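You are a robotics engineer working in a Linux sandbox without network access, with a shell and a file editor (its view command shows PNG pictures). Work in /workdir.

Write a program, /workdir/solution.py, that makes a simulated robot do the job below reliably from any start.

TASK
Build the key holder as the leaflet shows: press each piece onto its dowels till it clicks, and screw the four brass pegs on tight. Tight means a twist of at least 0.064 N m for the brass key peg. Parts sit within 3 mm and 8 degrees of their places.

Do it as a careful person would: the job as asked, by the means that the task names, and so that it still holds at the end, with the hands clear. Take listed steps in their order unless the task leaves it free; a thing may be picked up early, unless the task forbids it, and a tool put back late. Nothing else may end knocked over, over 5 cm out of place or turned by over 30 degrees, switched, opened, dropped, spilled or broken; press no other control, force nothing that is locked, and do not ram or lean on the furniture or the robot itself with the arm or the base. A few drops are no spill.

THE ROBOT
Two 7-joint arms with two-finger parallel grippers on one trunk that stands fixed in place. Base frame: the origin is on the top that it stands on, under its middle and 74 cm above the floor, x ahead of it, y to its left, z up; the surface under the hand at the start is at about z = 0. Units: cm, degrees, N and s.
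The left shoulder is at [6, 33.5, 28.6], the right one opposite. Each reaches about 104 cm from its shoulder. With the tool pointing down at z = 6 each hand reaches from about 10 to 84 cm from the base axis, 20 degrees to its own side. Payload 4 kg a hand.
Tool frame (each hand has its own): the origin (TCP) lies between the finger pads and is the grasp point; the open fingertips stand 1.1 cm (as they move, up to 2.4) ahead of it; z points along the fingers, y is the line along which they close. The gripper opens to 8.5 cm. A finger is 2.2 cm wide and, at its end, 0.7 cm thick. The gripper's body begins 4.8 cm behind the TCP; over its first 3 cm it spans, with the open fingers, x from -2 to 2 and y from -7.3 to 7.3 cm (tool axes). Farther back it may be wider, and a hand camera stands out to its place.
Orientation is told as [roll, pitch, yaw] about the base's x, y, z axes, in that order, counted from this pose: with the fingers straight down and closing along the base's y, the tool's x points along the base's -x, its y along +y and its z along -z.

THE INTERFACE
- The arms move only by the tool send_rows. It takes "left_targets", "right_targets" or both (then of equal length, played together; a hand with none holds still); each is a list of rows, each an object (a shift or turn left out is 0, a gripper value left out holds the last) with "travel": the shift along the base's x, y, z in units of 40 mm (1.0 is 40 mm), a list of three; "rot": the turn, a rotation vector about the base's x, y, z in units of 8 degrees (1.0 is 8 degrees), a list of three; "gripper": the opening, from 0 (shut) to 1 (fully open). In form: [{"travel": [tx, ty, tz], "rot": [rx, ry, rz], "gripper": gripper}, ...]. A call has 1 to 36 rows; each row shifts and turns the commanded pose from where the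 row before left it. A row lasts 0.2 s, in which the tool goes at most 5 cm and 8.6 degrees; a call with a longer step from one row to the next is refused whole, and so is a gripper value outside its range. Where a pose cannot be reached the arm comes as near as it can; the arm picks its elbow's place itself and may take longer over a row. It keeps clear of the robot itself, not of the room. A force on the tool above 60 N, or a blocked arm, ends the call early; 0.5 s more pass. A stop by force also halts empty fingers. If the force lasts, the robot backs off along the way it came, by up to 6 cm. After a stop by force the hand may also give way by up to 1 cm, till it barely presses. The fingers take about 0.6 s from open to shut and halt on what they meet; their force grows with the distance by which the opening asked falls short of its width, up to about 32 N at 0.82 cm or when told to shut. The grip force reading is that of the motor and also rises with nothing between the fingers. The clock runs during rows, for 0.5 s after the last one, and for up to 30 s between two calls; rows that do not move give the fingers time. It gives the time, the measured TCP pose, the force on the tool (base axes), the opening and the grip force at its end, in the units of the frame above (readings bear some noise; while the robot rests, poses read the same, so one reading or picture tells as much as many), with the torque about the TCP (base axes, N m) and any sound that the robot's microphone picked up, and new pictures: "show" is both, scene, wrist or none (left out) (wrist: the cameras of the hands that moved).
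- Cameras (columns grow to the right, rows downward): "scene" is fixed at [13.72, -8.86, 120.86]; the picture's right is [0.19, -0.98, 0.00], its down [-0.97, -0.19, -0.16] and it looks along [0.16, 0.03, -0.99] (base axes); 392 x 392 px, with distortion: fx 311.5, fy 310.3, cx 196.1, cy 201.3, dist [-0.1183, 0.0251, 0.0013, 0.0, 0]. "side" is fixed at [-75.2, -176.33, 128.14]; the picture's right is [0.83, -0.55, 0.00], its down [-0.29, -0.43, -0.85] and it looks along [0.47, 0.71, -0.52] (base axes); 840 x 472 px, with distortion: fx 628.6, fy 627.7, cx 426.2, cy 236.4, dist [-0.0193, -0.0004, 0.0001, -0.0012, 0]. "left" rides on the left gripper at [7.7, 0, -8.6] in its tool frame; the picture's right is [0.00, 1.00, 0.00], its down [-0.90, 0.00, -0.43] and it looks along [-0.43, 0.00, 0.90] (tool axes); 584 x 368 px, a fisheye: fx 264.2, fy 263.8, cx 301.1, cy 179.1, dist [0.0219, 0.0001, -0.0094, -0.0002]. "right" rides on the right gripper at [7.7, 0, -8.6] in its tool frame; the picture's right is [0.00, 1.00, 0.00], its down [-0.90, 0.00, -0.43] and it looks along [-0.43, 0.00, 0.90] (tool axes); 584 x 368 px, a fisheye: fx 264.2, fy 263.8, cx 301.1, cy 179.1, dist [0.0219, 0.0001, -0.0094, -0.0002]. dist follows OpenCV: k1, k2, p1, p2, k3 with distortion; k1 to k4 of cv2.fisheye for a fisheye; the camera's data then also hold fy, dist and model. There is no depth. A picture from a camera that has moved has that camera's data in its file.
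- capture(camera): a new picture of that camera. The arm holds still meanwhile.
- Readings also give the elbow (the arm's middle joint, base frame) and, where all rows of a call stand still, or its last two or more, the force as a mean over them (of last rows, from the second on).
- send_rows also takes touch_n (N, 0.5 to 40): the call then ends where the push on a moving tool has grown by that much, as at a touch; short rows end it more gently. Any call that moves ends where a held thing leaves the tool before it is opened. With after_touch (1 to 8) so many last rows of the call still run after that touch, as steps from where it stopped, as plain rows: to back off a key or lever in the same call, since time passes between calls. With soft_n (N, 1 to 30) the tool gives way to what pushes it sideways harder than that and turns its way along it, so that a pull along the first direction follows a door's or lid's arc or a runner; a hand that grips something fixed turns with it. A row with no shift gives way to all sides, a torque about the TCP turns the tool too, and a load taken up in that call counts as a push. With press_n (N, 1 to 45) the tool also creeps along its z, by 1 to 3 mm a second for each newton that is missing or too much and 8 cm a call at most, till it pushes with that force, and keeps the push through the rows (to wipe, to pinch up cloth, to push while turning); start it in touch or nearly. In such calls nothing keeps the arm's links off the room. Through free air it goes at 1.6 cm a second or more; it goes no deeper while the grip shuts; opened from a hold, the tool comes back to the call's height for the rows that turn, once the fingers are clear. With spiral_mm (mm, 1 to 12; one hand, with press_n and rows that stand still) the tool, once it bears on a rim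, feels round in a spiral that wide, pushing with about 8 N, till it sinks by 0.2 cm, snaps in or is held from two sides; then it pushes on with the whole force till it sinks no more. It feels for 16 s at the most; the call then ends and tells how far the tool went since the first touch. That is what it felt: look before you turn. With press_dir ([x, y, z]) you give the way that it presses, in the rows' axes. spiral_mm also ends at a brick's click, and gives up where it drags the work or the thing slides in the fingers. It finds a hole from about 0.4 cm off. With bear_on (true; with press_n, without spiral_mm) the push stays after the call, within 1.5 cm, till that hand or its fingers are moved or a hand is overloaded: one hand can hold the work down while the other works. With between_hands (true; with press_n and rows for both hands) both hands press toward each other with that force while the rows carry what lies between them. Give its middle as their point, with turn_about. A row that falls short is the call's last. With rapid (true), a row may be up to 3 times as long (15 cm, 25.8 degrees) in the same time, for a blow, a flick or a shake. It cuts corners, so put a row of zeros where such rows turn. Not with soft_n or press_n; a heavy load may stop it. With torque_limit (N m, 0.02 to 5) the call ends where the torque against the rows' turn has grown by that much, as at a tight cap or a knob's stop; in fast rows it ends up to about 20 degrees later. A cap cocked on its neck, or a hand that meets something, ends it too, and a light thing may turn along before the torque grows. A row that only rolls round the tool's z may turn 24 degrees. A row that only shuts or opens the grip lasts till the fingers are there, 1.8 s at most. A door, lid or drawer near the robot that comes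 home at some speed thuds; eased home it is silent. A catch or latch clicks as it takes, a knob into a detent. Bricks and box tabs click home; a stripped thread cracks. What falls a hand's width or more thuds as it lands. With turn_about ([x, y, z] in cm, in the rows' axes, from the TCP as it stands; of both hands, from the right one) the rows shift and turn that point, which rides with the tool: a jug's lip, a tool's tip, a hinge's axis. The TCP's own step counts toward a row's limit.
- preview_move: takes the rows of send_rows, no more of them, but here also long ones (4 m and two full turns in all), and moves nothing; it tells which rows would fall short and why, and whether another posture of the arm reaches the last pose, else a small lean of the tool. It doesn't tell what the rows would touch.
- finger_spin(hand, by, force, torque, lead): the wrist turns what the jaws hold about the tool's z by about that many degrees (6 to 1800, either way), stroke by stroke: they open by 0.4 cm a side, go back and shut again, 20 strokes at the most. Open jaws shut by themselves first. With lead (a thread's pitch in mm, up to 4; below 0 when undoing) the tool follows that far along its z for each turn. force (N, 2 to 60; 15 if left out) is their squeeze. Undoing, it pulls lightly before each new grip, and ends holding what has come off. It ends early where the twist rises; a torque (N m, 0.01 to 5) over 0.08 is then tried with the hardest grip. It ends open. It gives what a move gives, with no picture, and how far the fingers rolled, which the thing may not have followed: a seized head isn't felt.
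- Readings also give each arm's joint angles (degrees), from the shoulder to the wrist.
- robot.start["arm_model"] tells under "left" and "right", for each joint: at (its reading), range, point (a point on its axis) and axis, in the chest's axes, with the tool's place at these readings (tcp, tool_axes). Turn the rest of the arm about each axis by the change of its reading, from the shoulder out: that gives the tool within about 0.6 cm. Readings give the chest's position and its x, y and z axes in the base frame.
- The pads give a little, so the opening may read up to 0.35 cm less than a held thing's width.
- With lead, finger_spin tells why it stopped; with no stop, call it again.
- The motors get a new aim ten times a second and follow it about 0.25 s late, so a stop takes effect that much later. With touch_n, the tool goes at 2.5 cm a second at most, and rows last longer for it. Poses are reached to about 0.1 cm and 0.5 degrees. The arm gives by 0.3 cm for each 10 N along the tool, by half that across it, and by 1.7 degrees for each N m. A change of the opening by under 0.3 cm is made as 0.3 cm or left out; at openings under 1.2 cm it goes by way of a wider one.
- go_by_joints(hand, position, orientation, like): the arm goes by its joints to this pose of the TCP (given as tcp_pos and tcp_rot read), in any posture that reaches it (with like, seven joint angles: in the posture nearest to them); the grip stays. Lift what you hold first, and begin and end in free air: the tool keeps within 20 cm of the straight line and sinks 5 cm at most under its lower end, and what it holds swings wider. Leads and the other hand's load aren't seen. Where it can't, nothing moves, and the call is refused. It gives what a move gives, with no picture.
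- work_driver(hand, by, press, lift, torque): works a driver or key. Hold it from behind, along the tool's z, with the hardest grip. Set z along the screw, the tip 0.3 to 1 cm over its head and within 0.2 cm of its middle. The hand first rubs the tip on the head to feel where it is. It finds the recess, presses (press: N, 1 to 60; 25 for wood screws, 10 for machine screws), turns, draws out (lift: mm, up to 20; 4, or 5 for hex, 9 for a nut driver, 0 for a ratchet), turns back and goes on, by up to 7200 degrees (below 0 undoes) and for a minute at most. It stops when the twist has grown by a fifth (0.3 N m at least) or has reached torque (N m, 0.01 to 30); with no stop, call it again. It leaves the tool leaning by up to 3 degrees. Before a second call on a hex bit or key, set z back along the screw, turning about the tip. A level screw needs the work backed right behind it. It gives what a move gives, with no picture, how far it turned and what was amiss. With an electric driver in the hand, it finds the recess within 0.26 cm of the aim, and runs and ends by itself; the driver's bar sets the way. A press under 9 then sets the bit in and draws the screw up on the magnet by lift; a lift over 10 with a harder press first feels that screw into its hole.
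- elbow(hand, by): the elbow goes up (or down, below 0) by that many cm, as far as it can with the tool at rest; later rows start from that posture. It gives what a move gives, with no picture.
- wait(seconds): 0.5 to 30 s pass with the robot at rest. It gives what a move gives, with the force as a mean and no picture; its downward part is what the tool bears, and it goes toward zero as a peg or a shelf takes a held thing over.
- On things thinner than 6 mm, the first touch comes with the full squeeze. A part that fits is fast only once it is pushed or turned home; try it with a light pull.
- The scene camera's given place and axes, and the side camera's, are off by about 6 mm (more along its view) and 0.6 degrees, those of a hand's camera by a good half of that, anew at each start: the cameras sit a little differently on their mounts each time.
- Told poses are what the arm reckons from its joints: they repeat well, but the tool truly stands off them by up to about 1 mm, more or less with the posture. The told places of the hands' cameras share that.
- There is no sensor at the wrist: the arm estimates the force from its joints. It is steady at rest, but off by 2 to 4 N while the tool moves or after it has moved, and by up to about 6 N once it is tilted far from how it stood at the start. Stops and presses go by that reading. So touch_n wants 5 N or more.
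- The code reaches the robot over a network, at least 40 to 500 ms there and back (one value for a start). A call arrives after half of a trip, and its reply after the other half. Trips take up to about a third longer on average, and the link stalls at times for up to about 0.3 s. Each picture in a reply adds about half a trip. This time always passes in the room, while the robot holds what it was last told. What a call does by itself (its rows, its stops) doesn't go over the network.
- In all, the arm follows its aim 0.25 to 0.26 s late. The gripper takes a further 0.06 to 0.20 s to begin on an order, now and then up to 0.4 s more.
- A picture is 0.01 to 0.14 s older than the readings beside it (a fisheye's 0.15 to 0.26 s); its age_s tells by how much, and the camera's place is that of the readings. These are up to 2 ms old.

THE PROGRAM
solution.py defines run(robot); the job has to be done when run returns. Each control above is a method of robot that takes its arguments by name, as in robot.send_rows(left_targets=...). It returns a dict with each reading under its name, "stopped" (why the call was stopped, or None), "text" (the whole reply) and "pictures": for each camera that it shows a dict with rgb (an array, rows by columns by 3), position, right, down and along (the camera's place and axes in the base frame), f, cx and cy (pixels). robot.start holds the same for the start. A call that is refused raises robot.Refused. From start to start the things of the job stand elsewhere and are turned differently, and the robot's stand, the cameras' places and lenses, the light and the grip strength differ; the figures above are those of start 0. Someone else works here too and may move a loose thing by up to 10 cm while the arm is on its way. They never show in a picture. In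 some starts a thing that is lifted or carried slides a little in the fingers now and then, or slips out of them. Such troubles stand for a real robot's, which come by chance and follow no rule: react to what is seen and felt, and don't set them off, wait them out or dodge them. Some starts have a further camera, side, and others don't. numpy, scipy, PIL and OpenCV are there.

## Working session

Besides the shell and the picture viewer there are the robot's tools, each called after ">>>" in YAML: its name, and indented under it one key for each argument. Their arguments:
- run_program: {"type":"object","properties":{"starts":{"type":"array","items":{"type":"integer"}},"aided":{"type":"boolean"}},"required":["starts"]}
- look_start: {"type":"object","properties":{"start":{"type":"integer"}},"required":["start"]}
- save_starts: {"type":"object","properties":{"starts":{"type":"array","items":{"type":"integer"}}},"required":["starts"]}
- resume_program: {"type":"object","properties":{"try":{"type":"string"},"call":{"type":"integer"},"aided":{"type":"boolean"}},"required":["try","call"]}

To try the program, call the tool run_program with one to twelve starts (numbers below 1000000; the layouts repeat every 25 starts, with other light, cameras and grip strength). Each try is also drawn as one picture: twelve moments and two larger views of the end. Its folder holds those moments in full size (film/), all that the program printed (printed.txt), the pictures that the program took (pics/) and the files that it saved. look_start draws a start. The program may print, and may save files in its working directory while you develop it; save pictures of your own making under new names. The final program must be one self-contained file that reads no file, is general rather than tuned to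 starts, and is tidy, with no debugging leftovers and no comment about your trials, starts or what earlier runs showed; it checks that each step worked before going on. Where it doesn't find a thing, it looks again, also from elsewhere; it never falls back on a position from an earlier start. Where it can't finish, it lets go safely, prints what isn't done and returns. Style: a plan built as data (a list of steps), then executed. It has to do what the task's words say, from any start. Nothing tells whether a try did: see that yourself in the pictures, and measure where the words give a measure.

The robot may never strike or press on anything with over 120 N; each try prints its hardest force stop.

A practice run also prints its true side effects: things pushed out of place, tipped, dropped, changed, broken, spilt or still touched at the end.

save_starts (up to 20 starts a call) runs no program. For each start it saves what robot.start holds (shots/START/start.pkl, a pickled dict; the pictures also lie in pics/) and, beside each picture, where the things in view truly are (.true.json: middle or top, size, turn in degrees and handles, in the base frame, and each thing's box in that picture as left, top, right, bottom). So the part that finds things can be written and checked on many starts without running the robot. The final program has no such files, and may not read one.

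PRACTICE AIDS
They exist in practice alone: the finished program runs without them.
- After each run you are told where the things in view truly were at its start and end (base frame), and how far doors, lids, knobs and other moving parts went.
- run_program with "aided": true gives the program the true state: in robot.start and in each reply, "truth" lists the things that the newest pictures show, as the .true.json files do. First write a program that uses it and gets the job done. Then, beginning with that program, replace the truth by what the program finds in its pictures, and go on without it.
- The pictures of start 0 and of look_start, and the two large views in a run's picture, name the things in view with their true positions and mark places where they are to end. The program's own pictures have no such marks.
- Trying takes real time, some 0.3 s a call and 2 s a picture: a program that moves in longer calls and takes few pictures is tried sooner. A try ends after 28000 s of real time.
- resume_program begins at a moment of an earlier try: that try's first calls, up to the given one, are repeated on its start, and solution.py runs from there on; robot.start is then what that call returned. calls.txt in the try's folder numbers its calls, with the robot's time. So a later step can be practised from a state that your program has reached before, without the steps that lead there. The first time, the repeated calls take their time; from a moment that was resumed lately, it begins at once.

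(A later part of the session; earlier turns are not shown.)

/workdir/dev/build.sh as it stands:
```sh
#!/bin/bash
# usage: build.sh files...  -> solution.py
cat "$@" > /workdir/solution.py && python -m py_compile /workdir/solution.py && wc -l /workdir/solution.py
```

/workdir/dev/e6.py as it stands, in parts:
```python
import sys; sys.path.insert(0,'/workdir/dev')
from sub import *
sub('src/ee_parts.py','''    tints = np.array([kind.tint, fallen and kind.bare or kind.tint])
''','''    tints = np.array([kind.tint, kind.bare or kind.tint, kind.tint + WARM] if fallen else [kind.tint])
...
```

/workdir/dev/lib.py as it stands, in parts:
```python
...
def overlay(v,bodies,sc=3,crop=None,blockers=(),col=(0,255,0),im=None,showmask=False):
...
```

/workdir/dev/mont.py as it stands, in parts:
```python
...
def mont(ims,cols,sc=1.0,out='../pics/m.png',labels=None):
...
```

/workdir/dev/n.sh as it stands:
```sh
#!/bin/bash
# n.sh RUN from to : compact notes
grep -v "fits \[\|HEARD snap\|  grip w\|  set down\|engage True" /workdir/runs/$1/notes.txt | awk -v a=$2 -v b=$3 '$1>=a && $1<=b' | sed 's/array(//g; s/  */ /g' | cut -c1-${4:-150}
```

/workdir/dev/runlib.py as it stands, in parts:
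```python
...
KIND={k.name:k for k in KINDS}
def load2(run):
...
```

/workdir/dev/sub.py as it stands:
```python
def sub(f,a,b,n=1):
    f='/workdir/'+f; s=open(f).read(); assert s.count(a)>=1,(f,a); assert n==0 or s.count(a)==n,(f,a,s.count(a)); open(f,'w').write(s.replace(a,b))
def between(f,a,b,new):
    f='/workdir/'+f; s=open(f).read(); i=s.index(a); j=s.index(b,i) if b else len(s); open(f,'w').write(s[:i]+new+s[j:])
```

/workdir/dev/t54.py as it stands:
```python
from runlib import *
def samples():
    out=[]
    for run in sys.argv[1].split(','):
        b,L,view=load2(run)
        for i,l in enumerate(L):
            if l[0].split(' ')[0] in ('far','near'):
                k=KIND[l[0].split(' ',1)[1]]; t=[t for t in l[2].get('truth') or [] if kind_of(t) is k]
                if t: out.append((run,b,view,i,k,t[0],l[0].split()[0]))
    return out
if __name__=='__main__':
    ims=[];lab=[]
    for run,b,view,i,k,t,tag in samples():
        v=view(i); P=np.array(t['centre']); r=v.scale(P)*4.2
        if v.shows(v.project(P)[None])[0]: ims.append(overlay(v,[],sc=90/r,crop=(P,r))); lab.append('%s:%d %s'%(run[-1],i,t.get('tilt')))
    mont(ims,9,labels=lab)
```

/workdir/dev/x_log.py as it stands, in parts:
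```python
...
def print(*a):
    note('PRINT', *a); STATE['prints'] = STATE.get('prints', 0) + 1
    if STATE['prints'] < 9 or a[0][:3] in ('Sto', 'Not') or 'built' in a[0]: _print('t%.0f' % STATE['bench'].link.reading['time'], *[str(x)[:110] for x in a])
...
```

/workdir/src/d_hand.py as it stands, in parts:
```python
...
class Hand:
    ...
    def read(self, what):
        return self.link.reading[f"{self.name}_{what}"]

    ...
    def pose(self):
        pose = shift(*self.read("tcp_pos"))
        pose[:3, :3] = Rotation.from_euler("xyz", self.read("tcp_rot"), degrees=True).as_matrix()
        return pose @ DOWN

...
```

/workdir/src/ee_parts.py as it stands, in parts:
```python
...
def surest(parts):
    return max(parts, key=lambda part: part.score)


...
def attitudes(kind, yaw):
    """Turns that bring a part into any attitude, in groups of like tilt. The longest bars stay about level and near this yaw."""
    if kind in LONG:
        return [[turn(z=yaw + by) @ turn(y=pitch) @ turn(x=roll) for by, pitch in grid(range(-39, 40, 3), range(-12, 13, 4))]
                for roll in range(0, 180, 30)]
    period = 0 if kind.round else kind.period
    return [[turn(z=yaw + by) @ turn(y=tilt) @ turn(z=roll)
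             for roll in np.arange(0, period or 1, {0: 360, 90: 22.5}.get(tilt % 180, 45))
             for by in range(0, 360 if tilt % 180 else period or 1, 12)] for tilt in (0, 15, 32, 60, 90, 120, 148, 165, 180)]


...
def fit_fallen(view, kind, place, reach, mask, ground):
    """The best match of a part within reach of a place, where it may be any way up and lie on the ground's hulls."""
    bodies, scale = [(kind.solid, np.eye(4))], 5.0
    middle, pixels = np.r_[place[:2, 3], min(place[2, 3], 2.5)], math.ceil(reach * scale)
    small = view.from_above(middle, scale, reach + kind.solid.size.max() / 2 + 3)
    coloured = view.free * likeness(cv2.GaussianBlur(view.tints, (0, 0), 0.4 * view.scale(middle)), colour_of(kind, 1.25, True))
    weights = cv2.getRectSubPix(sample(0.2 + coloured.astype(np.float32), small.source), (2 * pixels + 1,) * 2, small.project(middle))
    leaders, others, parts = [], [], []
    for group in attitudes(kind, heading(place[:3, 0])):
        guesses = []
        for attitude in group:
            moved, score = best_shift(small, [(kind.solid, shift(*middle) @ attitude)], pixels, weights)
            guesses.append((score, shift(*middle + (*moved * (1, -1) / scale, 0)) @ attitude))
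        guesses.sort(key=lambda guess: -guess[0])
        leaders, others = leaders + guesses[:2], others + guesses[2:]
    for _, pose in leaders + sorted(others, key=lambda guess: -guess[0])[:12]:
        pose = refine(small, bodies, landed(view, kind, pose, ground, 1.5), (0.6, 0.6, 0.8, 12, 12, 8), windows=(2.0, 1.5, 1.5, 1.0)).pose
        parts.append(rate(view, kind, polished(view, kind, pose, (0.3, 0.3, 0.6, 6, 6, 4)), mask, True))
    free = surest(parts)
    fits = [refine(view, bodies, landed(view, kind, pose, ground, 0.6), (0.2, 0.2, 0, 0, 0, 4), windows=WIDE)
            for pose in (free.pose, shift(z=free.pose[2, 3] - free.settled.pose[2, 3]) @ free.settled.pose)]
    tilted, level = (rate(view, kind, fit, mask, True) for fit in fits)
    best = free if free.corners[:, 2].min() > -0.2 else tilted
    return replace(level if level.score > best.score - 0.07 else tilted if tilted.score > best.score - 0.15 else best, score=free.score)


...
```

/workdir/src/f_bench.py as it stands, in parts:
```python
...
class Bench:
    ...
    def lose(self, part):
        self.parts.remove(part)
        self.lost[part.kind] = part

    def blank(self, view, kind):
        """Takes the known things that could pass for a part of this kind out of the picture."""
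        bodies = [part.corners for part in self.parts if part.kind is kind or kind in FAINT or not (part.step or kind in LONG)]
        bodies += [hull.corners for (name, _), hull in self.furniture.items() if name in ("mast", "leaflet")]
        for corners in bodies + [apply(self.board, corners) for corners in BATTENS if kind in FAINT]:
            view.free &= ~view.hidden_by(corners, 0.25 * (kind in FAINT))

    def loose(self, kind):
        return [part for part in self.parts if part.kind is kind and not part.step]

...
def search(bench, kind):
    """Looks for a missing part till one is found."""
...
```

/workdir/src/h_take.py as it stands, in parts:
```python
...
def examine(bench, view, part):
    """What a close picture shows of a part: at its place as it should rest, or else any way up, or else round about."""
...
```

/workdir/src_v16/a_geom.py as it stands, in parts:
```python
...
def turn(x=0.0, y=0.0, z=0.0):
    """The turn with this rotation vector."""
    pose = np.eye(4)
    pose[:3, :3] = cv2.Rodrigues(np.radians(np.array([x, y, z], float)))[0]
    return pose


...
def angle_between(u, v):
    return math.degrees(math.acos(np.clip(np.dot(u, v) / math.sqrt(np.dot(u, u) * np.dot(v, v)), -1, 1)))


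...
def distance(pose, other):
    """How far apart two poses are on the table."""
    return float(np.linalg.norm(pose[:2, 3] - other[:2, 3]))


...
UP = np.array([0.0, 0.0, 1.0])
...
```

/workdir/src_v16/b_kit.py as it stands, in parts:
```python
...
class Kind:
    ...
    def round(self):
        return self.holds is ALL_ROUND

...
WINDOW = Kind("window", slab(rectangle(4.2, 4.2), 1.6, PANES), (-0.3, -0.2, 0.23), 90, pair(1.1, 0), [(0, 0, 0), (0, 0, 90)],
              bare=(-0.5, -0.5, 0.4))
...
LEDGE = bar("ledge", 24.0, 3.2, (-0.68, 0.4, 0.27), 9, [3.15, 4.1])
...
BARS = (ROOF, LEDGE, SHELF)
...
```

```bash
cd /workdir && cat dev/t55.py | head -40; cat > dev/t74.py <<'E'
# all close looks at fallen parts in the runs: attitude against the truth
from runlib import *
import re,glob,time
def one(run):
    b,L,view=load2(run); out=[]
    notes=open(f'../runs/{run}/notes.txt').read()
    for i,l in enumerate(L):
        if l[0]!='sight' or not l[2].get('truth') or not l[2].get('state'): continue
        m=re.search(r' p%d +sight ([a-z ]+?) (\(|None|True)(.*)'%(i+1),notes)
        if not m or not ('holes' in ''.join(re.findall(r' p%d .*'%(i+1),notes)) or 'FALLEN' in m.group(3)): continue
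        k=KIND[m.group(1)]; v=view(i); h=v.hand
        if not b.loose(k): continue
        p=min(b.loose(k),key=lambda p:distance(p.pose,h.pose)); p.fallen=True
        T=[t for t in l[2]['truth'] if t['name'].split()[-1]==k.name.split()[-1]]
        t=min(T,key=lambda t:math.dist(t['centre'],p.pose[:3,3]),default=None)
        if t is None or math.dist(t['centre'],p.pose[:3,3])>3: continue
        b.lose(p); b.blank(v,k); t0=time.time(); s=examine(b,v,p); t0=time.time()-t0
        t=min(T,key=lambda t:math.dist(t['centre'],s.pose[:3,3]))
        e=math.dist(t['centre'],s.pose[:3,3]); tilt=angle_between(s.pose[:3,2],UP); tt=t.get('tilt',0)
        bad=e>0.6 or abs(tilt-tt)>12 and k not in BARS
        out.append((bad,s.score,t0,'%s %d %s s%.2f e%.1f z%.1f tilt %.0f/%s'%(run,i,k.name,s.score,e,t['centre'][2],tilt,tt)))
    return out
if __name__=='__main__':
    from multiprocessing import Pool
    cv2.setNumThreads(1)
    runs=[r.split('/')[-1] for pat in sys.argv[1:] for r in sorted(glob.glob('../runs/'+pat))]
    with Pool(2) as p: R=[x for o in p.imap(one,runs) for x in o]
    for x in R:
        if x[0]: print(x[3])
    print(len(R),'bad',sum(x[0] for x in R),np.percentile([x[1] for x in R if not x[0]],[0,5,25,50]),'t',np.mean([x[2] for x in R]))
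E
cd dev; export OMP_NUM_THREADS=1 OPENBLAS_NUM_THREADS=1; timeout 570 python3 t74.py '01[5-9]_*'
```

```text
from t54 import *
S=samples()
for run,i,P in (('013_start2',21,(37.6,-7.2,2.5,15)),('012_start0',21,(43.6,-41,2.1,90)),('012_start0',22,(43.6,-41,2.1,90))):
    b,L,view=load2(run); S.append((run,b,view,i,WINDOW,dict(centre=P[:3],tilt=P[3]),'far'))
ims=[];lab=[]; rng=np.random.default_rng(0)
for run,b,view,i,k,t,tag in S:
    v=view(i); P=np.array(t['centre']); r=v.scale(P)*4.6
    if not v.shows(v.project(P)[None])[0]: continue
    b.parts=[p for p in b.parts if p.kind is not k]
    e,reach,z=(6,9,1.5) if tag=='far' else (.7,2,P[2])
    t0=time.time(); p=fit_fallen(v,k,shift(*(P[:2]+rng.uniform(-e,e,2)),z),reach,b.bare_top(v),b.ground())
    ud=upside_down(v,p); a=angle_between(p.pose[:3,2],UP)
    print(run[-1],i,tag,k.name[:6],'%.1fs'%(time.time()-t0),'s%.2f'%p.score,(p.pose[:3,3]-P).round(1),round(180-a if ud else a),t.get('tilt'))
    ims.append(overlay(v,[(k.solid,p.pose)],sc=90/r,crop=(P,r))); lab.append('%s:%d %.2f'%(run[-1],i,p.score))
mont(ims,10,labels=lab)
017_start3 26 window s0.59 e1.4 z2.1 tilt 150/90
018_start6 210 shelf s0.35 e3.3 z3.9 tilt 90/99
019_start12 39 brass peg s0.69 e1.0 z2.9 tilt 152/0
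019_start12 40 brass peg s0.57 e1.3 z2.9 tilt 143/0
019_start14 107 pot s0.73 e0.5 z2.5 tilt 28/90
019_start14 181 pot s0.64 e0.2 z2.5 tilt 16/90
019_start14 182 pot s0.66 e0.5 z2.5 tilt 28/90
75 bad 7 [0.678 0.694 0.754 0.789] t 1.293096389770508
```

```bash
cd /workdir && cat > dev/e7.py <<'E'
import sys; sys.path.insert(0,'/workdir/dev')
from sub import *
sub('src/ee_parts.py','''    return [[turn(z=yaw + by) @ turn(y=tilt) @ turn(z=roll)
             for roll in np.arange(0, period or 1, {0: 360, 90: 22.5}.get(tilt % 180, 45))
             for by in range(0, 360 if tilt % 180 else period or 1, 12)] for tilt in (0, 15, 32, 60, 90, 120, 148, 165, 180)]
''','''    groups = [(tilt, np.arange(0, period or 1, 45 if tilt % 180 else 360)) for tilt in (0, 15, 32, 60, 120, 148, 165, 180)]
    groups += [(90, [roll]) for roll in np.arange(0, period or 1, 22.5)]
    return [[turn(z=yaw + by) @ turn(y=tilt) @ turn(z=roll) for roll in rolls for by in range(0, 360 if tilt % 180 else period or 1, 12)]
            for tilt, rolls in groups]
''')
sub('src/ee_parts.py','in groups of like tilt. The longest','in groups of like ones. The longest')
E
python3 dev/e7.py; cd dev; export OMP_NUM_THREADS=1 OPENBLAS_NUM_THREADS=1; timeout 570 python3 t74.py '01[5-9]_*'
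```

```text
017_start3 26 window s0.59 e1.4 z2.1 tilt 150/90
018_start6 210 shelf s0.35 e3.3 z3.9 tilt 90/99
019_start12 39 brass peg s0.69 e1.0 z2.9 tilt 152/0
019_start12 40 brass peg s0.57 e1.3 z2.9 tilt 143/0
019_start14 107 pot s0.73 e0.5 z2.5 tilt 28/90
019_start14 181 pot s0.64 e0.2 z2.5 tilt 16/90
019_start14 182 pot s0.66 e0.5 z2.5 tilt 28/90
75 bad 7 [0.678 0.694 0.754 0.789] t 1.397996514638265
```

```bash
cd /workdir && cat > dev/e8.py <<'E'
import sys; sys.path.insert(0,'/workdir/dev')
from sub import *
sub('src/ee_parts.py','''    free = surest(parts)
''','''    free = max(parts, key=lambda part: part.score + 0.07 * (np.abs(part.pose[2, :3]).max() > 0.99))
''')
E
python3 dev/e8.py; cd dev; export OMP_NUM_THREADS=1 OPENBLAS_NUM_THREADS=1; timeout 570 python3 t74.py '01[5-9]_*'; python3 - <<'E'
from runlib import *
b,L,view=load2('017_start3'); v=view(26)
print([(t['centre'],t.get('tilt'),t['yaw']) for t in L[26][2]['truth'] if 'window' in t['name']], [p.pose[:3,3] for p in b.loose(WINDOW)])
E
python3 show.py 017_start3 raw 26 27 >/dev/null
```

```text
018_start6 210 shelf s0.35 e3.3 z3.9 tilt 90/99
019_start12 39 brass peg s0.69 e1.0 z2.9 tilt 152/0
019_start12 40 brass peg s0.57 e1.3 z2.9 tilt 143/0
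019_start14 181 pot s0.64 e0.2 z2.5 tilt 16/90
75 bad 4 [0.534 0.682 0.743 0.776] t 1.4933872063954672
[([58.7, -34.2, 2.1], 90, -71.0)] [array([ 59.164, -34.912,   2.277])]
```

View /workdir/pics/m.png

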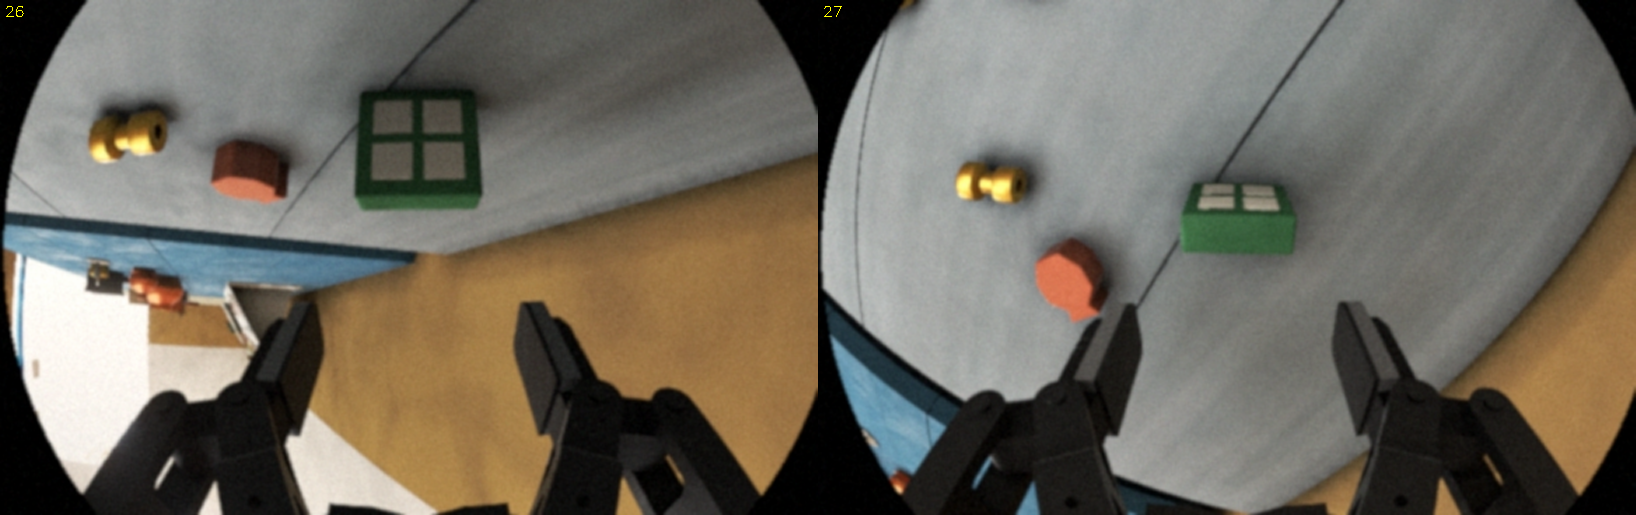

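```bash
cd /workdir && dev/build.sh src/[a-y]*.py dev/x_log.py; cd dev; OMP_NUM_THREADS=1 timeout 500 python3 dry.py 3 2>&1 | tail -3
```

```text
2278 /workdir/solution.py
layout 3 moves 27 rows time 470 cpu 53
```

>>> run_program:
  starts: [12,14,17,18,19,20]
  aided: true

```text
start 12: the program ran to its end; ended at 1918 s after 810 calls; force stops 0; side effects: none; picture: runs/020_start12/film.png
truly, at the start (base frame, cm): miniature ledge middle [26.9, 20.1, 1.6], turned 7.0 degrees; miniature roof middle [35.5, -19.0, 2.0], turned -14.0 degrees; miniature shelf middle [32.3, 28.0, 0.7], turned 167.0 degrees; miniature stove middle [20.1, 40.1, 1.1], turned -90.0 degrees; miniature pot middle [30.2, 37.5, 1.0], turned 131.0 degrees; miniature mortar middle [43.7, 35.9, 1.1], turned -105.0 degrees; miniature pestle middle [53.1, 51.2, 0.9], turned -63.0 degrees; miniature door middle [26.4, 52.7, 0.8], turned -130.0 degrees; miniature window middle [20.8, -40.4, 0.8], turned 126.0 degrees; miniature water jar middle [29.0, -46.5, 1.0], turned -161.0 degrees; miniature cheese middle [21.4, -50.7, 0.9], turned 75.0 degrees; miniature sieve middle [38.3, -33.5, 0.8], turned -15.0 degrees; brass key peg middle [12.8, -22.7, 1.0], turned 43.0 degrees; brass key peg middle [46.9, -35.5, 1.0], turned 44.0 degrees; brass key peg middle [28.2, -38.4, 1.0], turned -71.0 degrees; brass key peg middle [18.2, -23.8, 1.0], turned -174.0 degrees
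truly, at the end (base frame, cm): miniature ledge middle [25.5, 1.0, 2.8], turned -90.0 degrees; miniature roof middle [42.3, 1.0, 3.2], turned 90.0 degrees; miniature shelf middle [34.7, 8.2, 2.5], turned -90.0 degrees; miniature stove middle [28.2, 8.8, 2.3], turned -90.0 degrees; miniature pot middle [31.5, 8.8, 2.2], turned -90.0 degrees; miniature mortar middle [28.5, 0.8, 2.3], turned -90.0 degrees; miniature pestle middle [33.7, 0.8, 2.1], turned -89.0 degrees; miniature door middle [30.5, -7.4, 2.0], turned -90.0 degrees; miniature window middle [39.1, -7.4, 2.0], turned 90.0 degrees; miniature water jar middle [37.4, 5.8, 2.2], turned -90.0 degrees; miniature cheese middle [36.8, 10.8, 2.1], turned 130.0 degrees; miniature sieve middle [39.3, -0.4, 2.0], turned 90.0 degrees; brass key peg middle [21.3, 4.0, 2.9], turned -80.0 degrees; brass key peg middle [21.3, -8.0, 2.9], turned 69.0 degrees; brass key peg middle [21.3, -2.0, 2.9], turned 46.0 degrees; brass key peg middle [21.3, 10.0, 2.9], turned -102.0 degrees
t211 Trying again, as the window does not sit in the fingers as it was taken.
t279 The door is not where it was.
t774 Trying again, as the brass peg slipped out of the fingers.
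t1011 Trying again, as the brass peg slipped out of the fingers.
t1588 Trying again, as the shelf slipped out of the fingers.
t1752 Trying again, as the water jar does not sit in the fingers as it was taken.
t1917 The key holder is built.
CHECK all good

start 14: the program ran to its end; ended at 2137 s after 856 calls; force stops 0; side effects: none; picture: runs/020_start14/film.png
truly, at the start (base frame, cm): miniature ledge middle [38.9, 20.8, 1.6], turned 12.0 degrees; miniature roof middle [35.5, -19.0, 2.0], turned -14.0 degrees; miniature shelf middle [18.8, 36.2, 0.7], turned 148.0 degrees; miniature stove middle [49.3, 37.9, 1.1], turned -109.0 degrees; miniature pot middle [25.1, 47.0, 1.0], turned -8.0 degrees; miniature mortar middle [40.5, 29.4, 1.1], turned -114.0 degrees; miniature pestle middle [12.4, 18.5, 0.9], turned 114.0 degrees; miniature door middle [59.6, 37.1, 0.8], turned -28.0 degrees; miniature window middle [40.9, -41.5, 0.8], turned 94.0 degrees; miniature water jar middle [25.0, -41.4, 1.0], turned 48.0 degrees; miniature cheese middle [49.6, -34.5, 0.9], turned 177.0 degrees; miniature sieve middle [34.0, -44.6, 0.8], turned 14.0 degrees; brass key peg middle [53.1, -28.7, 1.0], turned -156.0 degrees; brass key peg middle [45.8, -28.9, 1.0], turned 168.0 degrees; brass key peg middle [40.5, -31.1, 1.0], turned 179.0 degrees; brass key peg middle [22.2, -30.6, 1.0], turned -4.0 degrees
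truly, at the end (base frame, cm): miniature ledge middle [25.5, 1.0, 2.8], turned 90.0 degrees; miniature roof middle [42.3, 0.9, 3.2], turned 90.0 degrees; miniature shelf middle [34.7, 8.1, 2.5], turned -90.0 degrees; miniature stove middle [28.2, 8.7, 2.3], turned -90.0 degrees; miniature pot middle [31.5, 8.7, 2.2], turned -89.0 degrees; miniature mortar middle [28.5, 0.7, 2.3], turned -90.0 degrees; miniature pestle middle [33.7, 0.7, 2.1], turned 91.0 degrees; miniature door middle [30.5, -7.5, 2.0], turned -90.0 degrees; miniature window middle [39.1, -7.5, 2.0], turned -90.0 degrees; miniature water jar middle [37.4, 5.7, 2.2], turned -90.0 degrees; miniature cheese middle [36.8, 10.7, 2.1], turned 171.0 degrees; miniature sieve middle [39.3, -0.5, 2.0], turned 91.0 degrees; brass key peg middle [21.3, -8.0, 2.9], turned -114.0 degrees; brass key peg middle [21.3, -2.0, 2.9], turned -84.0 degrees; brass key peg middle [21.3, 4.0, 2.9], turned -101.0 degrees; brass key peg middle [21.3, 10.0, 2.9], turned 127.0 degrees
t186 Trying again, as the window does not sit in the fingers as it was taken.
t227 Trying again, as the window does not sit in the fingers as it was taken.
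t421 Trying again, as the brass peg slipped out of the fingers.
t895 Trying again, as the brass peg slipped out of the fingers.
t955 Trying again, as the brass peg slipped out of the fingers.
t1378 Trying again, as the fingers did not get the sieve as meant.
t1384 The sieve is not where it was.
t1814 Trying again, as the hands cannot meet.
t2136 The key holder is built.
CHECK all good

start 17: the program ran to its end; ended at 1532 s after 711 calls; force stops 0; side effects: none; picture: runs/020_start17/film.png
truly, at the start (base frame, cm): miniature ledge middle [39.5, 21.5, 1.6], turned -15.0 degrees; miniature roof middle [35.5, -19.0, 2.0], turned -14.0 degrees; miniature shelf middle [38.3, 32.7, 0.7], turned -96.0 degrees; miniature stove middle [29.7, 44.5, 1.1], turned 6.0 degrees; miniature pot middle [20.6, 30.2, 1.0], turned -5.0 degrees; miniature mortar middle [20.8, 49.9, 1.1], turned -179.0 degrees; miniature pestle middle [40.6, 46.6, 0.9], turned 168.0 degrees; miniature door middle [28.3, 32.4, 0.8], turned -169.0 degrees; miniature window middle [49.1, -37.1, 0.8], turned 40.0 degrees; miniature water jar middle [42.6, -39.8, 1.0], turned -169.0 degrees; miniature cheese middle [23.7, -45.8, 0.9], turned -109.0 degrees; miniature sieve middle [12.9, -46.5, 0.8], turned 155.0 degrees; brass key peg middle [37.5, -33.9, 1.0], turned 178.0 degrees; brass key peg middle [13.1, -22.4, 1.0], turned -59.0 degrees; brass key peg middle [64.5, -28.9, 1.0], turned 72.0 degrees; brass key peg middle [28.5, -32.9, 1.0], turned 89.0 degrees
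truly, at the end (base frame, cm): miniature ledge middle [25.5, 1.0, 2.8], turned -90.0 degrees; miniature roof middle [42.3, 0.9, 3.2], turned 90.0 degrees; miniature shelf middle [34.7, 8.1, 2.5], turned 90.0 degrees; miniature stove middle [28.2, 8.8, 2.3], turned -90.0 degrees; miniature pot middle [31.5, 8.8, 2.2], turned -90.0 degrees; miniature mortar middle [28.5, 0.8, 2.3], turned -90.0 degrees; miniature pestle middle [33.7, 0.7, 2.1], turned 90.0 degrees; miniature door middle [30.5, -7.4, 2.0], turned -90.0 degrees; miniature window middle [39.1, -7.5, 2.0], turned 90.0 degrees; miniature water jar middle [37.4, 5.7, 2.2], turned -91.0 degrees; miniature cheese middle [36.8, 10.7, 2.1], turned -82.0 degrees; miniature sieve middle [39.3, -0.5, 2.0], turned -91.0 degrees; brass key peg middle [21.3, -2.0, 2.9], turned -131.0 degrees; brass key peg middle [21.3, 10.0, 2.9], turned -120.0 degrees; brass key peg middle [21.3, -8.0, 2.9], turned -133.0 degrees; brass key peg middle [21.3, 4.0, 2.9], turned -119.0 degrees
t1532 The key holder is built.
CHECK all good

start 18: the program ran to its end; ended at 1635 s after 708 calls; force stops 0; side effects: none; picture: runs/020_start18/film.png
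truly, at the start (base frame, cm): miniature ledge middle [35.7, 21.7, 1.6], turned 2.0 degrees; miniature roof middle [35.5, -19.0, 2.0], turned -13.0 degrees; miniature shelf middle [32.3, 32.0, 0.7], turned 76.0 degrees; miniature stove middle [57.9, 44.1, 1.1], turned 145.0 degrees; miniature pot middle [49.3, 32.6, 1.0], turned -17.0 degrees; miniature mortar middle [18.6, 21.9, 1.1], turned 13.0 degrees; miniature pestle middle [39.4, 39.3, 0.9], turned 174.0 degrees; miniature door middle [29.6, 48.2, 0.8], turned 116.0 degrees; miniature window middle [36.5, -39.4, 0.8], turned 20.0 degrees; miniature water jar middle [19.3, -30.5, 1.0], turned 33.0 degrees; miniature cheese middle [28.8, -33.8, 0.9], turned 46.0 degrees; miniature sieve middle [46.7, -32.0, 0.8], turned -160.0 degrees; brass key peg middle [53.5, -30.1, 1.0], turned -52.0 degrees; brass key peg middle [27.4, -46.0, 1.0], turned -20.0 degrees; brass key peg middle [56.1, -41.2, 1.0], turned 146.0 degrees; brass key peg middle [41.4, -47.6, 1.0], turned 77.0 degrees
truly, at the end (base frame, cm): miniature ledge middle [25.5, 1.0, 2.8], turned 90.0 degrees; miniature roof middle [42.3, 0.9, 3.2], turned 90.0 degrees; miniature shelf middle [34.7, 8.1, 2.5], turned -90.0 degrees; miniature stove middle [28.2, 8.8, 2.3], turned -90.0 degrees; miniature pot middle [31.5, 8.7, 2.2], turned -90.0 degrees; miniature mortar middle [28.5, 0.8, 2.3], turned -91.0 degrees; miniature pestle middle [33.7, 0.7, 2.1], turned 91.0 degrees; miniature door middle [30.5, -7.5, 2.0], turned 90.0 degrees; miniature window middle [39.1, -7.5, 2.0], turned 90.0 degrees; miniature water jar middle [37.4, 5.7, 2.2], turned -91.0 degrees; miniature cheese middle [36.8, 10.7, 2.1], turned 50.0 degrees; miniature sieve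 middle [39.3, -0.5, 2.0], turned 179.0 degrees; brass key peg middle [21.3, 10.0, 2.9], turned -103.0 degrees; brass key peg middle [21.3, 4.0, 2.9], turned -92.0 degrees; brass key peg middle [21.3, -8.0, 2.9], turned -132.0 degrees; brass key peg middle [21.3, -2.0, 2.9], turned -128.0 degrees
t1635 The key holder is built.
CHECK all good

start 19: the program ran to its end; ended at 1485 s after 642 calls; force stops 0; side effects: none; picture: runs/020_start19/film.png
truly, at the start (base frame, cm): miniature ledge middle [29.5, 21.9, 1.6], turned -7.0 degrees; miniature roof middle [35.5, -19.0, 2.0], turned -14.0 degrees; miniature shelf middle [22.1, 32.9, 0.7], turned 115.0 degrees; miniature stove middle [36.0, 45.7, 1.1], turned -103.0 degrees; miniature pot middle [29.4, 30.4, 1.0], turned -56.0 degrees; miniature mortar middle [54.9, 53.0, 1.1], turned 1.0 degrees; miniature pestle middle [48.7, 28.8, 0.9], turned -54.0 degrees; miniature door middle [26.6, 53.1, 0.8], turned 115.0 degrees; miniature window middle [32.5, -47.3, 0.8], turned -105.0 degrees; miniature water jar middle [39.5, -44.7, 1.0], turned -46.0 degrees; miniature cheese middle [18.6, -33.8, 0.9], turned -76.0 degrees; miniature sieve middle [51.9, -30.1, 0.8], turned -83.0 degrees; brass key peg middle [29.0, -53.0, 1.0], turned -176.0 degrees; brass key peg middle [41.5, -30.4, 1.0], turned 177.0 degrees; brass key peg middle [30.2, -37.1, 1.0], turned -85.0 degrees; brass key peg middle [28.9, -30.1, 1.0], turned -41.0 degrees
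truly, at the end (base frame, cm): miniature ledge middle [25.6, 1.0, 2.8], turned -90.0 degrees; miniature roof middle [42.4, 0.9, 3.2], turned 90.0 degrees; miniature shelf middle [34.8, 8.1, 2.5], turned 90.0 degrees; miniature stove middle [28.3, 8.7, 2.3], turned -90.0 degrees; miniature pot middle [31.6, 8.7, 2.2], turned -90.0 degrees; miniature mortar middle [28.6, 0.7, 2.3], turned -90.0 degrees; miniature pestle middle [33.8, 0.7, 2.1], turned -89.0 degrees; miniature door middle [30.5, -7.5, 2.0], turned 90.0 degrees; miniature window middle [39.1, -7.5, 2.0], turned 91.0 degrees; miniature water jar middle [37.5, 5.7, 2.2], turned -90.0 degrees; miniature cheese middle [36.9, 10.7, 2.1], turned -82.0 degrees; miniature sieve middle [39.4, -0.5, 2.0], turned -89.0 degrees; brass key peg middle [21.3, -8.0, 2.9], turned -118.0 degrees; brass key peg middle [21.4, 4.0, 2.9], turned -101.0 degrees; brass key peg middle [21.4, -2.0, 2.9], turned -134.0 degrees; brass key peg middle [21.4, 10.0, 2.9], turned -121.0 degrees
t1485 The key holder is built.
CHECK all good

start 20: the program ran to its end; ended at 4752 s after 2028 calls; force stops 0; side effects: none; picture: runs/020_start20/film.png
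truly, at the start (base frame, cm): miniature ledge middle [26.4, 24.1, 1.6], turned -5.0 degrees; miniature roof middle [35.5, -14.0, 2.0], turned -14.0 degrees; miniature shelf middle [51.9, 46.1, 0.7], turned 40.0 degrees; miniature stove middle [35.3, 36.6, 1.1], turned 37.0 degrees; miniature pot middle [25.2, 40.5, 1.0], turned 72.0 degrees; miniature mortar middle [25.6, 30.6, 1.1], turned -158.0 degrees; miniature pestle middle [39.3, 29.8, 0.9], turned 73.0 degrees; miniature door middle [39.0, 46.9, 0.8], turned 164.0 degrees; miniature window middle [58.7, -28.7, 0.8], turned 4.0 degrees; miniature water jar middle [45.9, -34.6, 1.0], turned 175.0 degrees; miniature cheese middle [54.8, -22.9, 0.9], turned -172.0 degrees; miniature sieve middle [24.0, -46.2, 0.8], turned 128.0 degrees; brass key peg middle [29.6, -34.4, 1.0], turned 40.0 degrees; brass key peg middle [40.0, -30.5, 1.0], turned 61.0 degrees; brass key peg middle [40.0, -25.0, 1.0], turned 17.0 degrees; brass key peg middle [34.2, -27.3, 1.0], turned 23.0 degrees
truly, at the end (base frame, cm): miniature ledge middle [23.8, 7.4, 2.5], turned -90.0 degrees; miniature roof middle [42.4, 5.9, 3.2], turned 90.0 degrees; miniature shelf middle [51.9, 46.1, 0.7], turned 40.0 degrees; miniature stove middle [28.3, 13.8, 2.3], turned -90.0 degrees; miniature pot middle [31.6, 13.7, 2.2], turned -90.0 degrees; miniature mortar middle [28.6, 5.8, 2.3], turned -90.0 degrees; miniature pestle middle [33.8, 5.7, 2.1], turned 90.0 degrees; miniature door middle [30.6, -2.5, 2.0], turned 90.0 degrees; miniature window middle [39.2, -2.5, 2.0], turned 90.0 degrees; miniature water jar middle [45.9, -34.6, 1.0], turned 175.0 degrees; miniature cheese middle [54.8, -22.9, 0.9], turned -172.0 degrees; miniature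 sieve middle [39.4, 4.5, 2.0], turned -179.0 degrees; brass key peg middle [21.4, -3.0, 2.9], turned -140.0 degrees; brass key peg middle [21.4, 3.0, 2.9], turned -118.0 degrees; brass key peg middle [21.4, 9.0, 2.9], turned -124.0 degrees; brass key peg middle [21.4, 15.0, 2.9], turned -125.0 degrees
t1157 Trying again, as the sieve slipped out of the fingers.
t1313 Trying again, as the fingers did not get the mortar as meant.
t1320 The mortar is not where it was.
t1562 Trying again, as the fingers did not get the ledge as meant.
t1569 Trying again, as no hand can get at the ledge.
t1676 Trying again, as no hand can get at the ledge.
t1698 Trying again, as no hand can get at the ledge.
t1818 Trying again, as no hand can get at the ledge.
t4746 Stopping, as the ledge could not be fitted.
t4752 Not done: ledge, shelf, water jar, cheese.
CHECK ['ledge [-1.73  1.4  -0.3 ] -0', 'shelf [17.17 32.9  -1.8 ] -50', 'water jar [  8.47 -45.4   -1.2 ] -95', 'cheese [ 17.97 -38.7   -1.2 ] 0']
```

```bash
cd /workdir && dev/n.sh 020_start20 1500 1900 150; dev/n.sh 020_start20 1900 4800 150 | grep "PRINT\|take" | cut -c1-120 | sed 's/^[0-9]* c[0-9]* p[0-9]* //' | sort | uniq -c | sort -rn | head; cd dev; python3 - <<'E'
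from runlib import *
b,L,view=load2('020_start20')
last=None
for i,l in enumerate(L):
    T=[(t['centre'],t.get('tilt'),t['yaw']) for t in l[2].get('truth') or [] if 'ledge' in t['name']]
    if T and T!=last: print(i,l[0],l[2]['time'],T); last=T
E
```

```text
1500 c636 p77 line_up held [ 0.21 0.01 -0. 0. 0. 0.09] miss [-0.26 -0.27 2.54 0.52 0.4 0.29]
1510 c644 p77 lower h0.42 F [-1.3, -0.5, 0.4]
1527 c645 p77 press {'press_n': 14, 'spiral_mm': 2.5} went [-0.17 -0.12 0.43] -0.70 F [-2.8, 5.3, 6.3] 
1529 c646 p77 press {'press_n': 20} went [ 0.26 -0. 0.55] 0.50 F [-3.8, 3.2, 16.5] 
1532 c648 p77 push_home
1540 c653 p77 press {'press_n': 32} went [ 0.01 -0.02 0.02] 0.00 F [-4.9, 5.3, 31.4] 
1547 c658 p77 press {'press_n': 44} went [ 0.01 -0.02 0.03] -0.10 F [-4.5, 1.3, 44.0] 
1555 c663 p77 press {'press_n': 44} went [ 0.01 -0.03 0.03] 0.10 F [-5.1, 11.0, 43.3] 
1556 c664 p77 take ledge fit left at [25.56 5.87 2.8 ] r37 t148 l0 w1.40 -> [25.53 6. 2.8 ] t148 c0.7
1562 c668 p77 PRINT Trying again, as the fingers did not get the ledge as meant.
1569 c672 p78 holes False
1569 c672 p78 sight ledge ('0.48', [-0.69, 1.5 , -2.1 ]), '')
1569 c672 p78 PRINT Trying again, as no hand can get at the ledge.
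1569 c672 p78 search ledge
1643 c712 p88 found 0.49 [24.25 8.29 5.89] 109
1668 c716 p89 holes False
1668 c716 p89 sight ledge ('0.65', [-0.07, -0.52, -2.15]), 'FALLEN tilt 116')
1676 c719 p90 holes False
1676 c719 p90 sight ledge ('0.78', [-0.49, -0.52, -1.3 ]), 'FALLEN tilt 112')
1676 c719 p90 PRINT Trying again, as no hand can get at the ledge.
1676 c719 p90 search ledge
1698 c727 p92 found 0.47 [23.83 7.34 2.63] 109
1698 c727 p92 PRINT Trying again, as no hand can get at the ledge.
1698 c727 p92 search ledge
1786 c765 p102 found 0.58 [23.32 2.48 4.32] 0
1818 c768 p103 holes False
1818 c768 p103 sight ledge ('0.67', [ 0.81, 1.98, -3.62]), 'FALLEN tilt 90')
1818 c768 p103 PRINT Trying again, as no hand can get at the ledge.
1818 c768 p103 search ledge
    496 PRINT Looking from elsewhere: the left hand finds no free way.
     23 PRINT Trying again, as no hand can get at the ledge.
     11 PRINT The ledge is not where it was.
      6 PRINT Looking from elsewhere: the right hand finds no free way.
      2 PRINT Trying again, as the fingers did not get the ledge as meant.
      1 take ledge set down right at [23.35 7.4 3.21] r48 t157 l3 w1.40 -> [ 26.54 -16. 1.6 ] t213 c4.6
      1 take ledge hand over right at [22.04 8.01 7.12] r47 t162 l14 w3.20 c4.4
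      1 PRINT Stopping, as the ledge could not be fitted.
      1 PRINT Not done: ledge, shelf, water jar, cheese.
0 get_bearings 0.0 [([26.4, 24.1, 1.6], 0, -5.0)]
72 line_up 1458.1 [([25.2, 5.8, 5.4], 2, -90.0)]
73 line_up 1462.5 [([25.3, 6.4, 5.5], 3, -90.0)]
74 comes_off 1491.8 [([25.1, 6.7, 3.6], 1, -88.0)]
75 comes_off 1495.2 [([25.1, 6.7, 4.3], 1, -88.0)]
76 line_up 1499.5 [([25.3, 6.7, 5.8], 0, -90.0)]
77 sight 1568.6 [([23.7, 7.3, 2.5], 67, -90.0)]
272 search 3820.3 [([23.8, 7.4, 2.5], 68, -90.0)]
```

```bash
cd /workdir && awk '$1>=1430 && $1<=1512' runs/020_start20/notes.txt | sed 's/  */ /g' | cut -c1-170; cd dev; python3 show.py 020_start20 fit 72 73 76 77 >/dev/null; sed -n 1,40p show.py
```

```text
1431 c593 p70 HEARD snap
1431 c593 p70 press {'press_n': 14, 'spiral_mm': 2.5} went [ 0.01 -0.01 0.09] 0.10 F [0.8, -0.2, -0.3] ): SANK
1431 c593 p70 engage True
1434 c596 p71 seated True 0.92/0.71 [ 0.02 0.02 0. 0. 0. -0.15]
1442 c601 p72 sight ledge ('0.79', array([-0.21, -0.27, -0. ]), '')
1442 c601 p72 take ledge fit left at [26.37 23.98 1.6 ] r26 t196 l0 w1.40 -> [25.53 6. 2.8 ] t148 c0.7
1449 c605 p72 grip w1.41 F20
1458 c612 p73 line_up held [ 0.5 0.11 -0. 0. 0. 0.06] miss [-0.56 -0.41 2.55 0.29 0.12 -0.13]
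1458 c612 p73 fits ['0.91/0.46', '0.64/0.48', '0.63/0.52', '0.85/0.46', '0.78/0.58', '0.90/0.46', '0.92/0.44', '0.86/0.58']
1462 c617 p74 line_up held [ 0.33 0.02 0. -0. -0. 0.01] miss [-0.31 -0.29 2.57 -0.34 -0.53 -0.13]
1462 c617 p74 fits ['0.91/0.46', '0.69/0.46', '0.83/0.52', '0.62/0.48', '0.53/0.59', '0.74/0.46', '0.83/0.52', '0.87/0.59']
1475 c627 p74 lower h0.70 F [-0.6, -0.2, 0.3]
1492 c628 p74 press {'press_n': 14, 'spiral_mm': 2.5} went [-0.02 0.28 0.3 ] 3.20 F [-0.2, -1.6, 7.6] 
1495 c632 p76 comes_off True
1497 c633 p76 engage False
1500 c636 p77 line_up held [ 0.21 0.01 -0. 0. 0. 0.09] miss [-0.26 -0.27 2.54 0.52 0.4 0.29]
1500 c636 p77 fits ['0.56/0.38', '0.61/0.42', '0.80/0.46', '0.53/0.38', '0.56/0.57', '0.77/0.48', '0.78/0.48', '0.85/0.60']
1510 c644 p77 lower h0.42 F [-1.3, -0.5, 0.4]
from runlib import *
run=sys.argv[1]; b,L,view=load2(run); ims=[]; idx=[int(x) for x in sys.argv[3:]]; mode=sys.argv[2]
for i in idx:
    v=view(i); h=v.hand
    if mode=='raw': ims.append(overlay(v,[],sc=1 if len(idx)>4 else 1.4)); continue
    if mode=='all': ims.append(overlay(v,[(p.kind.solid,p.pose) for p in b.parts if np.linalg.norm(p.pose[:3,3]-v.eye)<45],sc=1 if len(idx)>4 else 1.4)); continue
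    if h.holding: P=h.pose@h.held; k=h.holding.kind
    else:
        p=min(b.parts,key=lambda p:distance(p.pose,h.pose)); P=p.pose; k=p.kind
    r=int(v.scale(P[:3,3])*(min(k.solid.size.max(),8)*0.5+1.2)); sc=200/r
    if mode=='fit':
        f=refine(v,[(k.solid,np.eye(4))],P,(.15,.15,.01,.1,.1,1),h.pose[:3,:3],windows=(4,3,2,1.5,1,.8)); P=f.pose; print(i,k.name,f.support)
    ims.append(overlay(v,[] if mode=='crop' else [(k.solid,P)],sc=sc,crop=(P[:3,3],r)))
mont(ims,{'raw':2 if len(idx)<5 else 3,'all':2 if len(idx)<5 else 3}.get(mode,4),1.0,labels=idx)
```

View /workdir/pics/m.png

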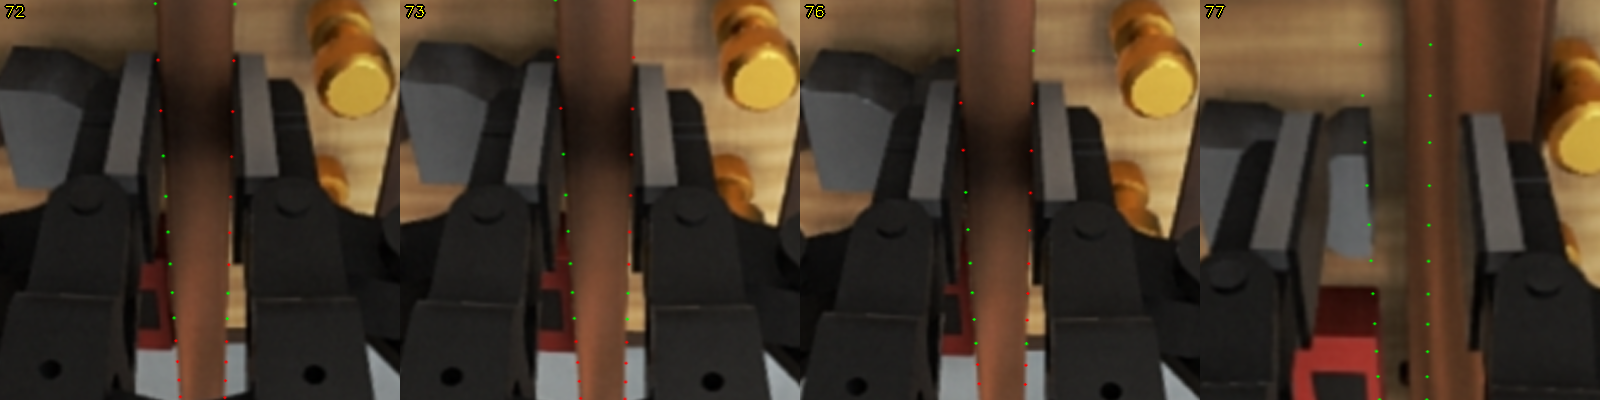

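```bash
cd /workdir/dev; cat > t75.py <<'E'
from runlib import *
b,L,view=load2('020_start20'); ims=[]
for i in (72,73,76):
    v=view(i); h=v.hand; P=h.pose@h.held
    t=[t for t in L[i][2]['truth'] if 'ledge' in t['name']][0]
    print(i,P[:3,3].round(2),t['centre'],t['tilt'],h.pose[:3,3].round(2),h.pose[:3,0].round(2))
    ims.append(overlay(v,[(LEDGE.solid,P)],sc=1.4))
ims.append(overlay(view(71),[],sc=1.4))
mont(ims,2,1.0,labels=[72,73,76,71])
E
python3 t75.py
```

```text
72 [25.17  5.87  5.44] [25.2, 5.8, 5.4] 2 [25.14  1.73  8.48] [-0.01 -1.   -0.  ]
73 [25.2   5.94  5.45] [25.3, 6.4, 5.5] 3 [25.25  2.33  8.53] [-0.01 -1.    0.01]
76 [25.17  5.89  5.45] [25.3, 6.7, 5.8] 0 [25.3   2.57  8.48] [ 0.   -1.   -0.01]
```

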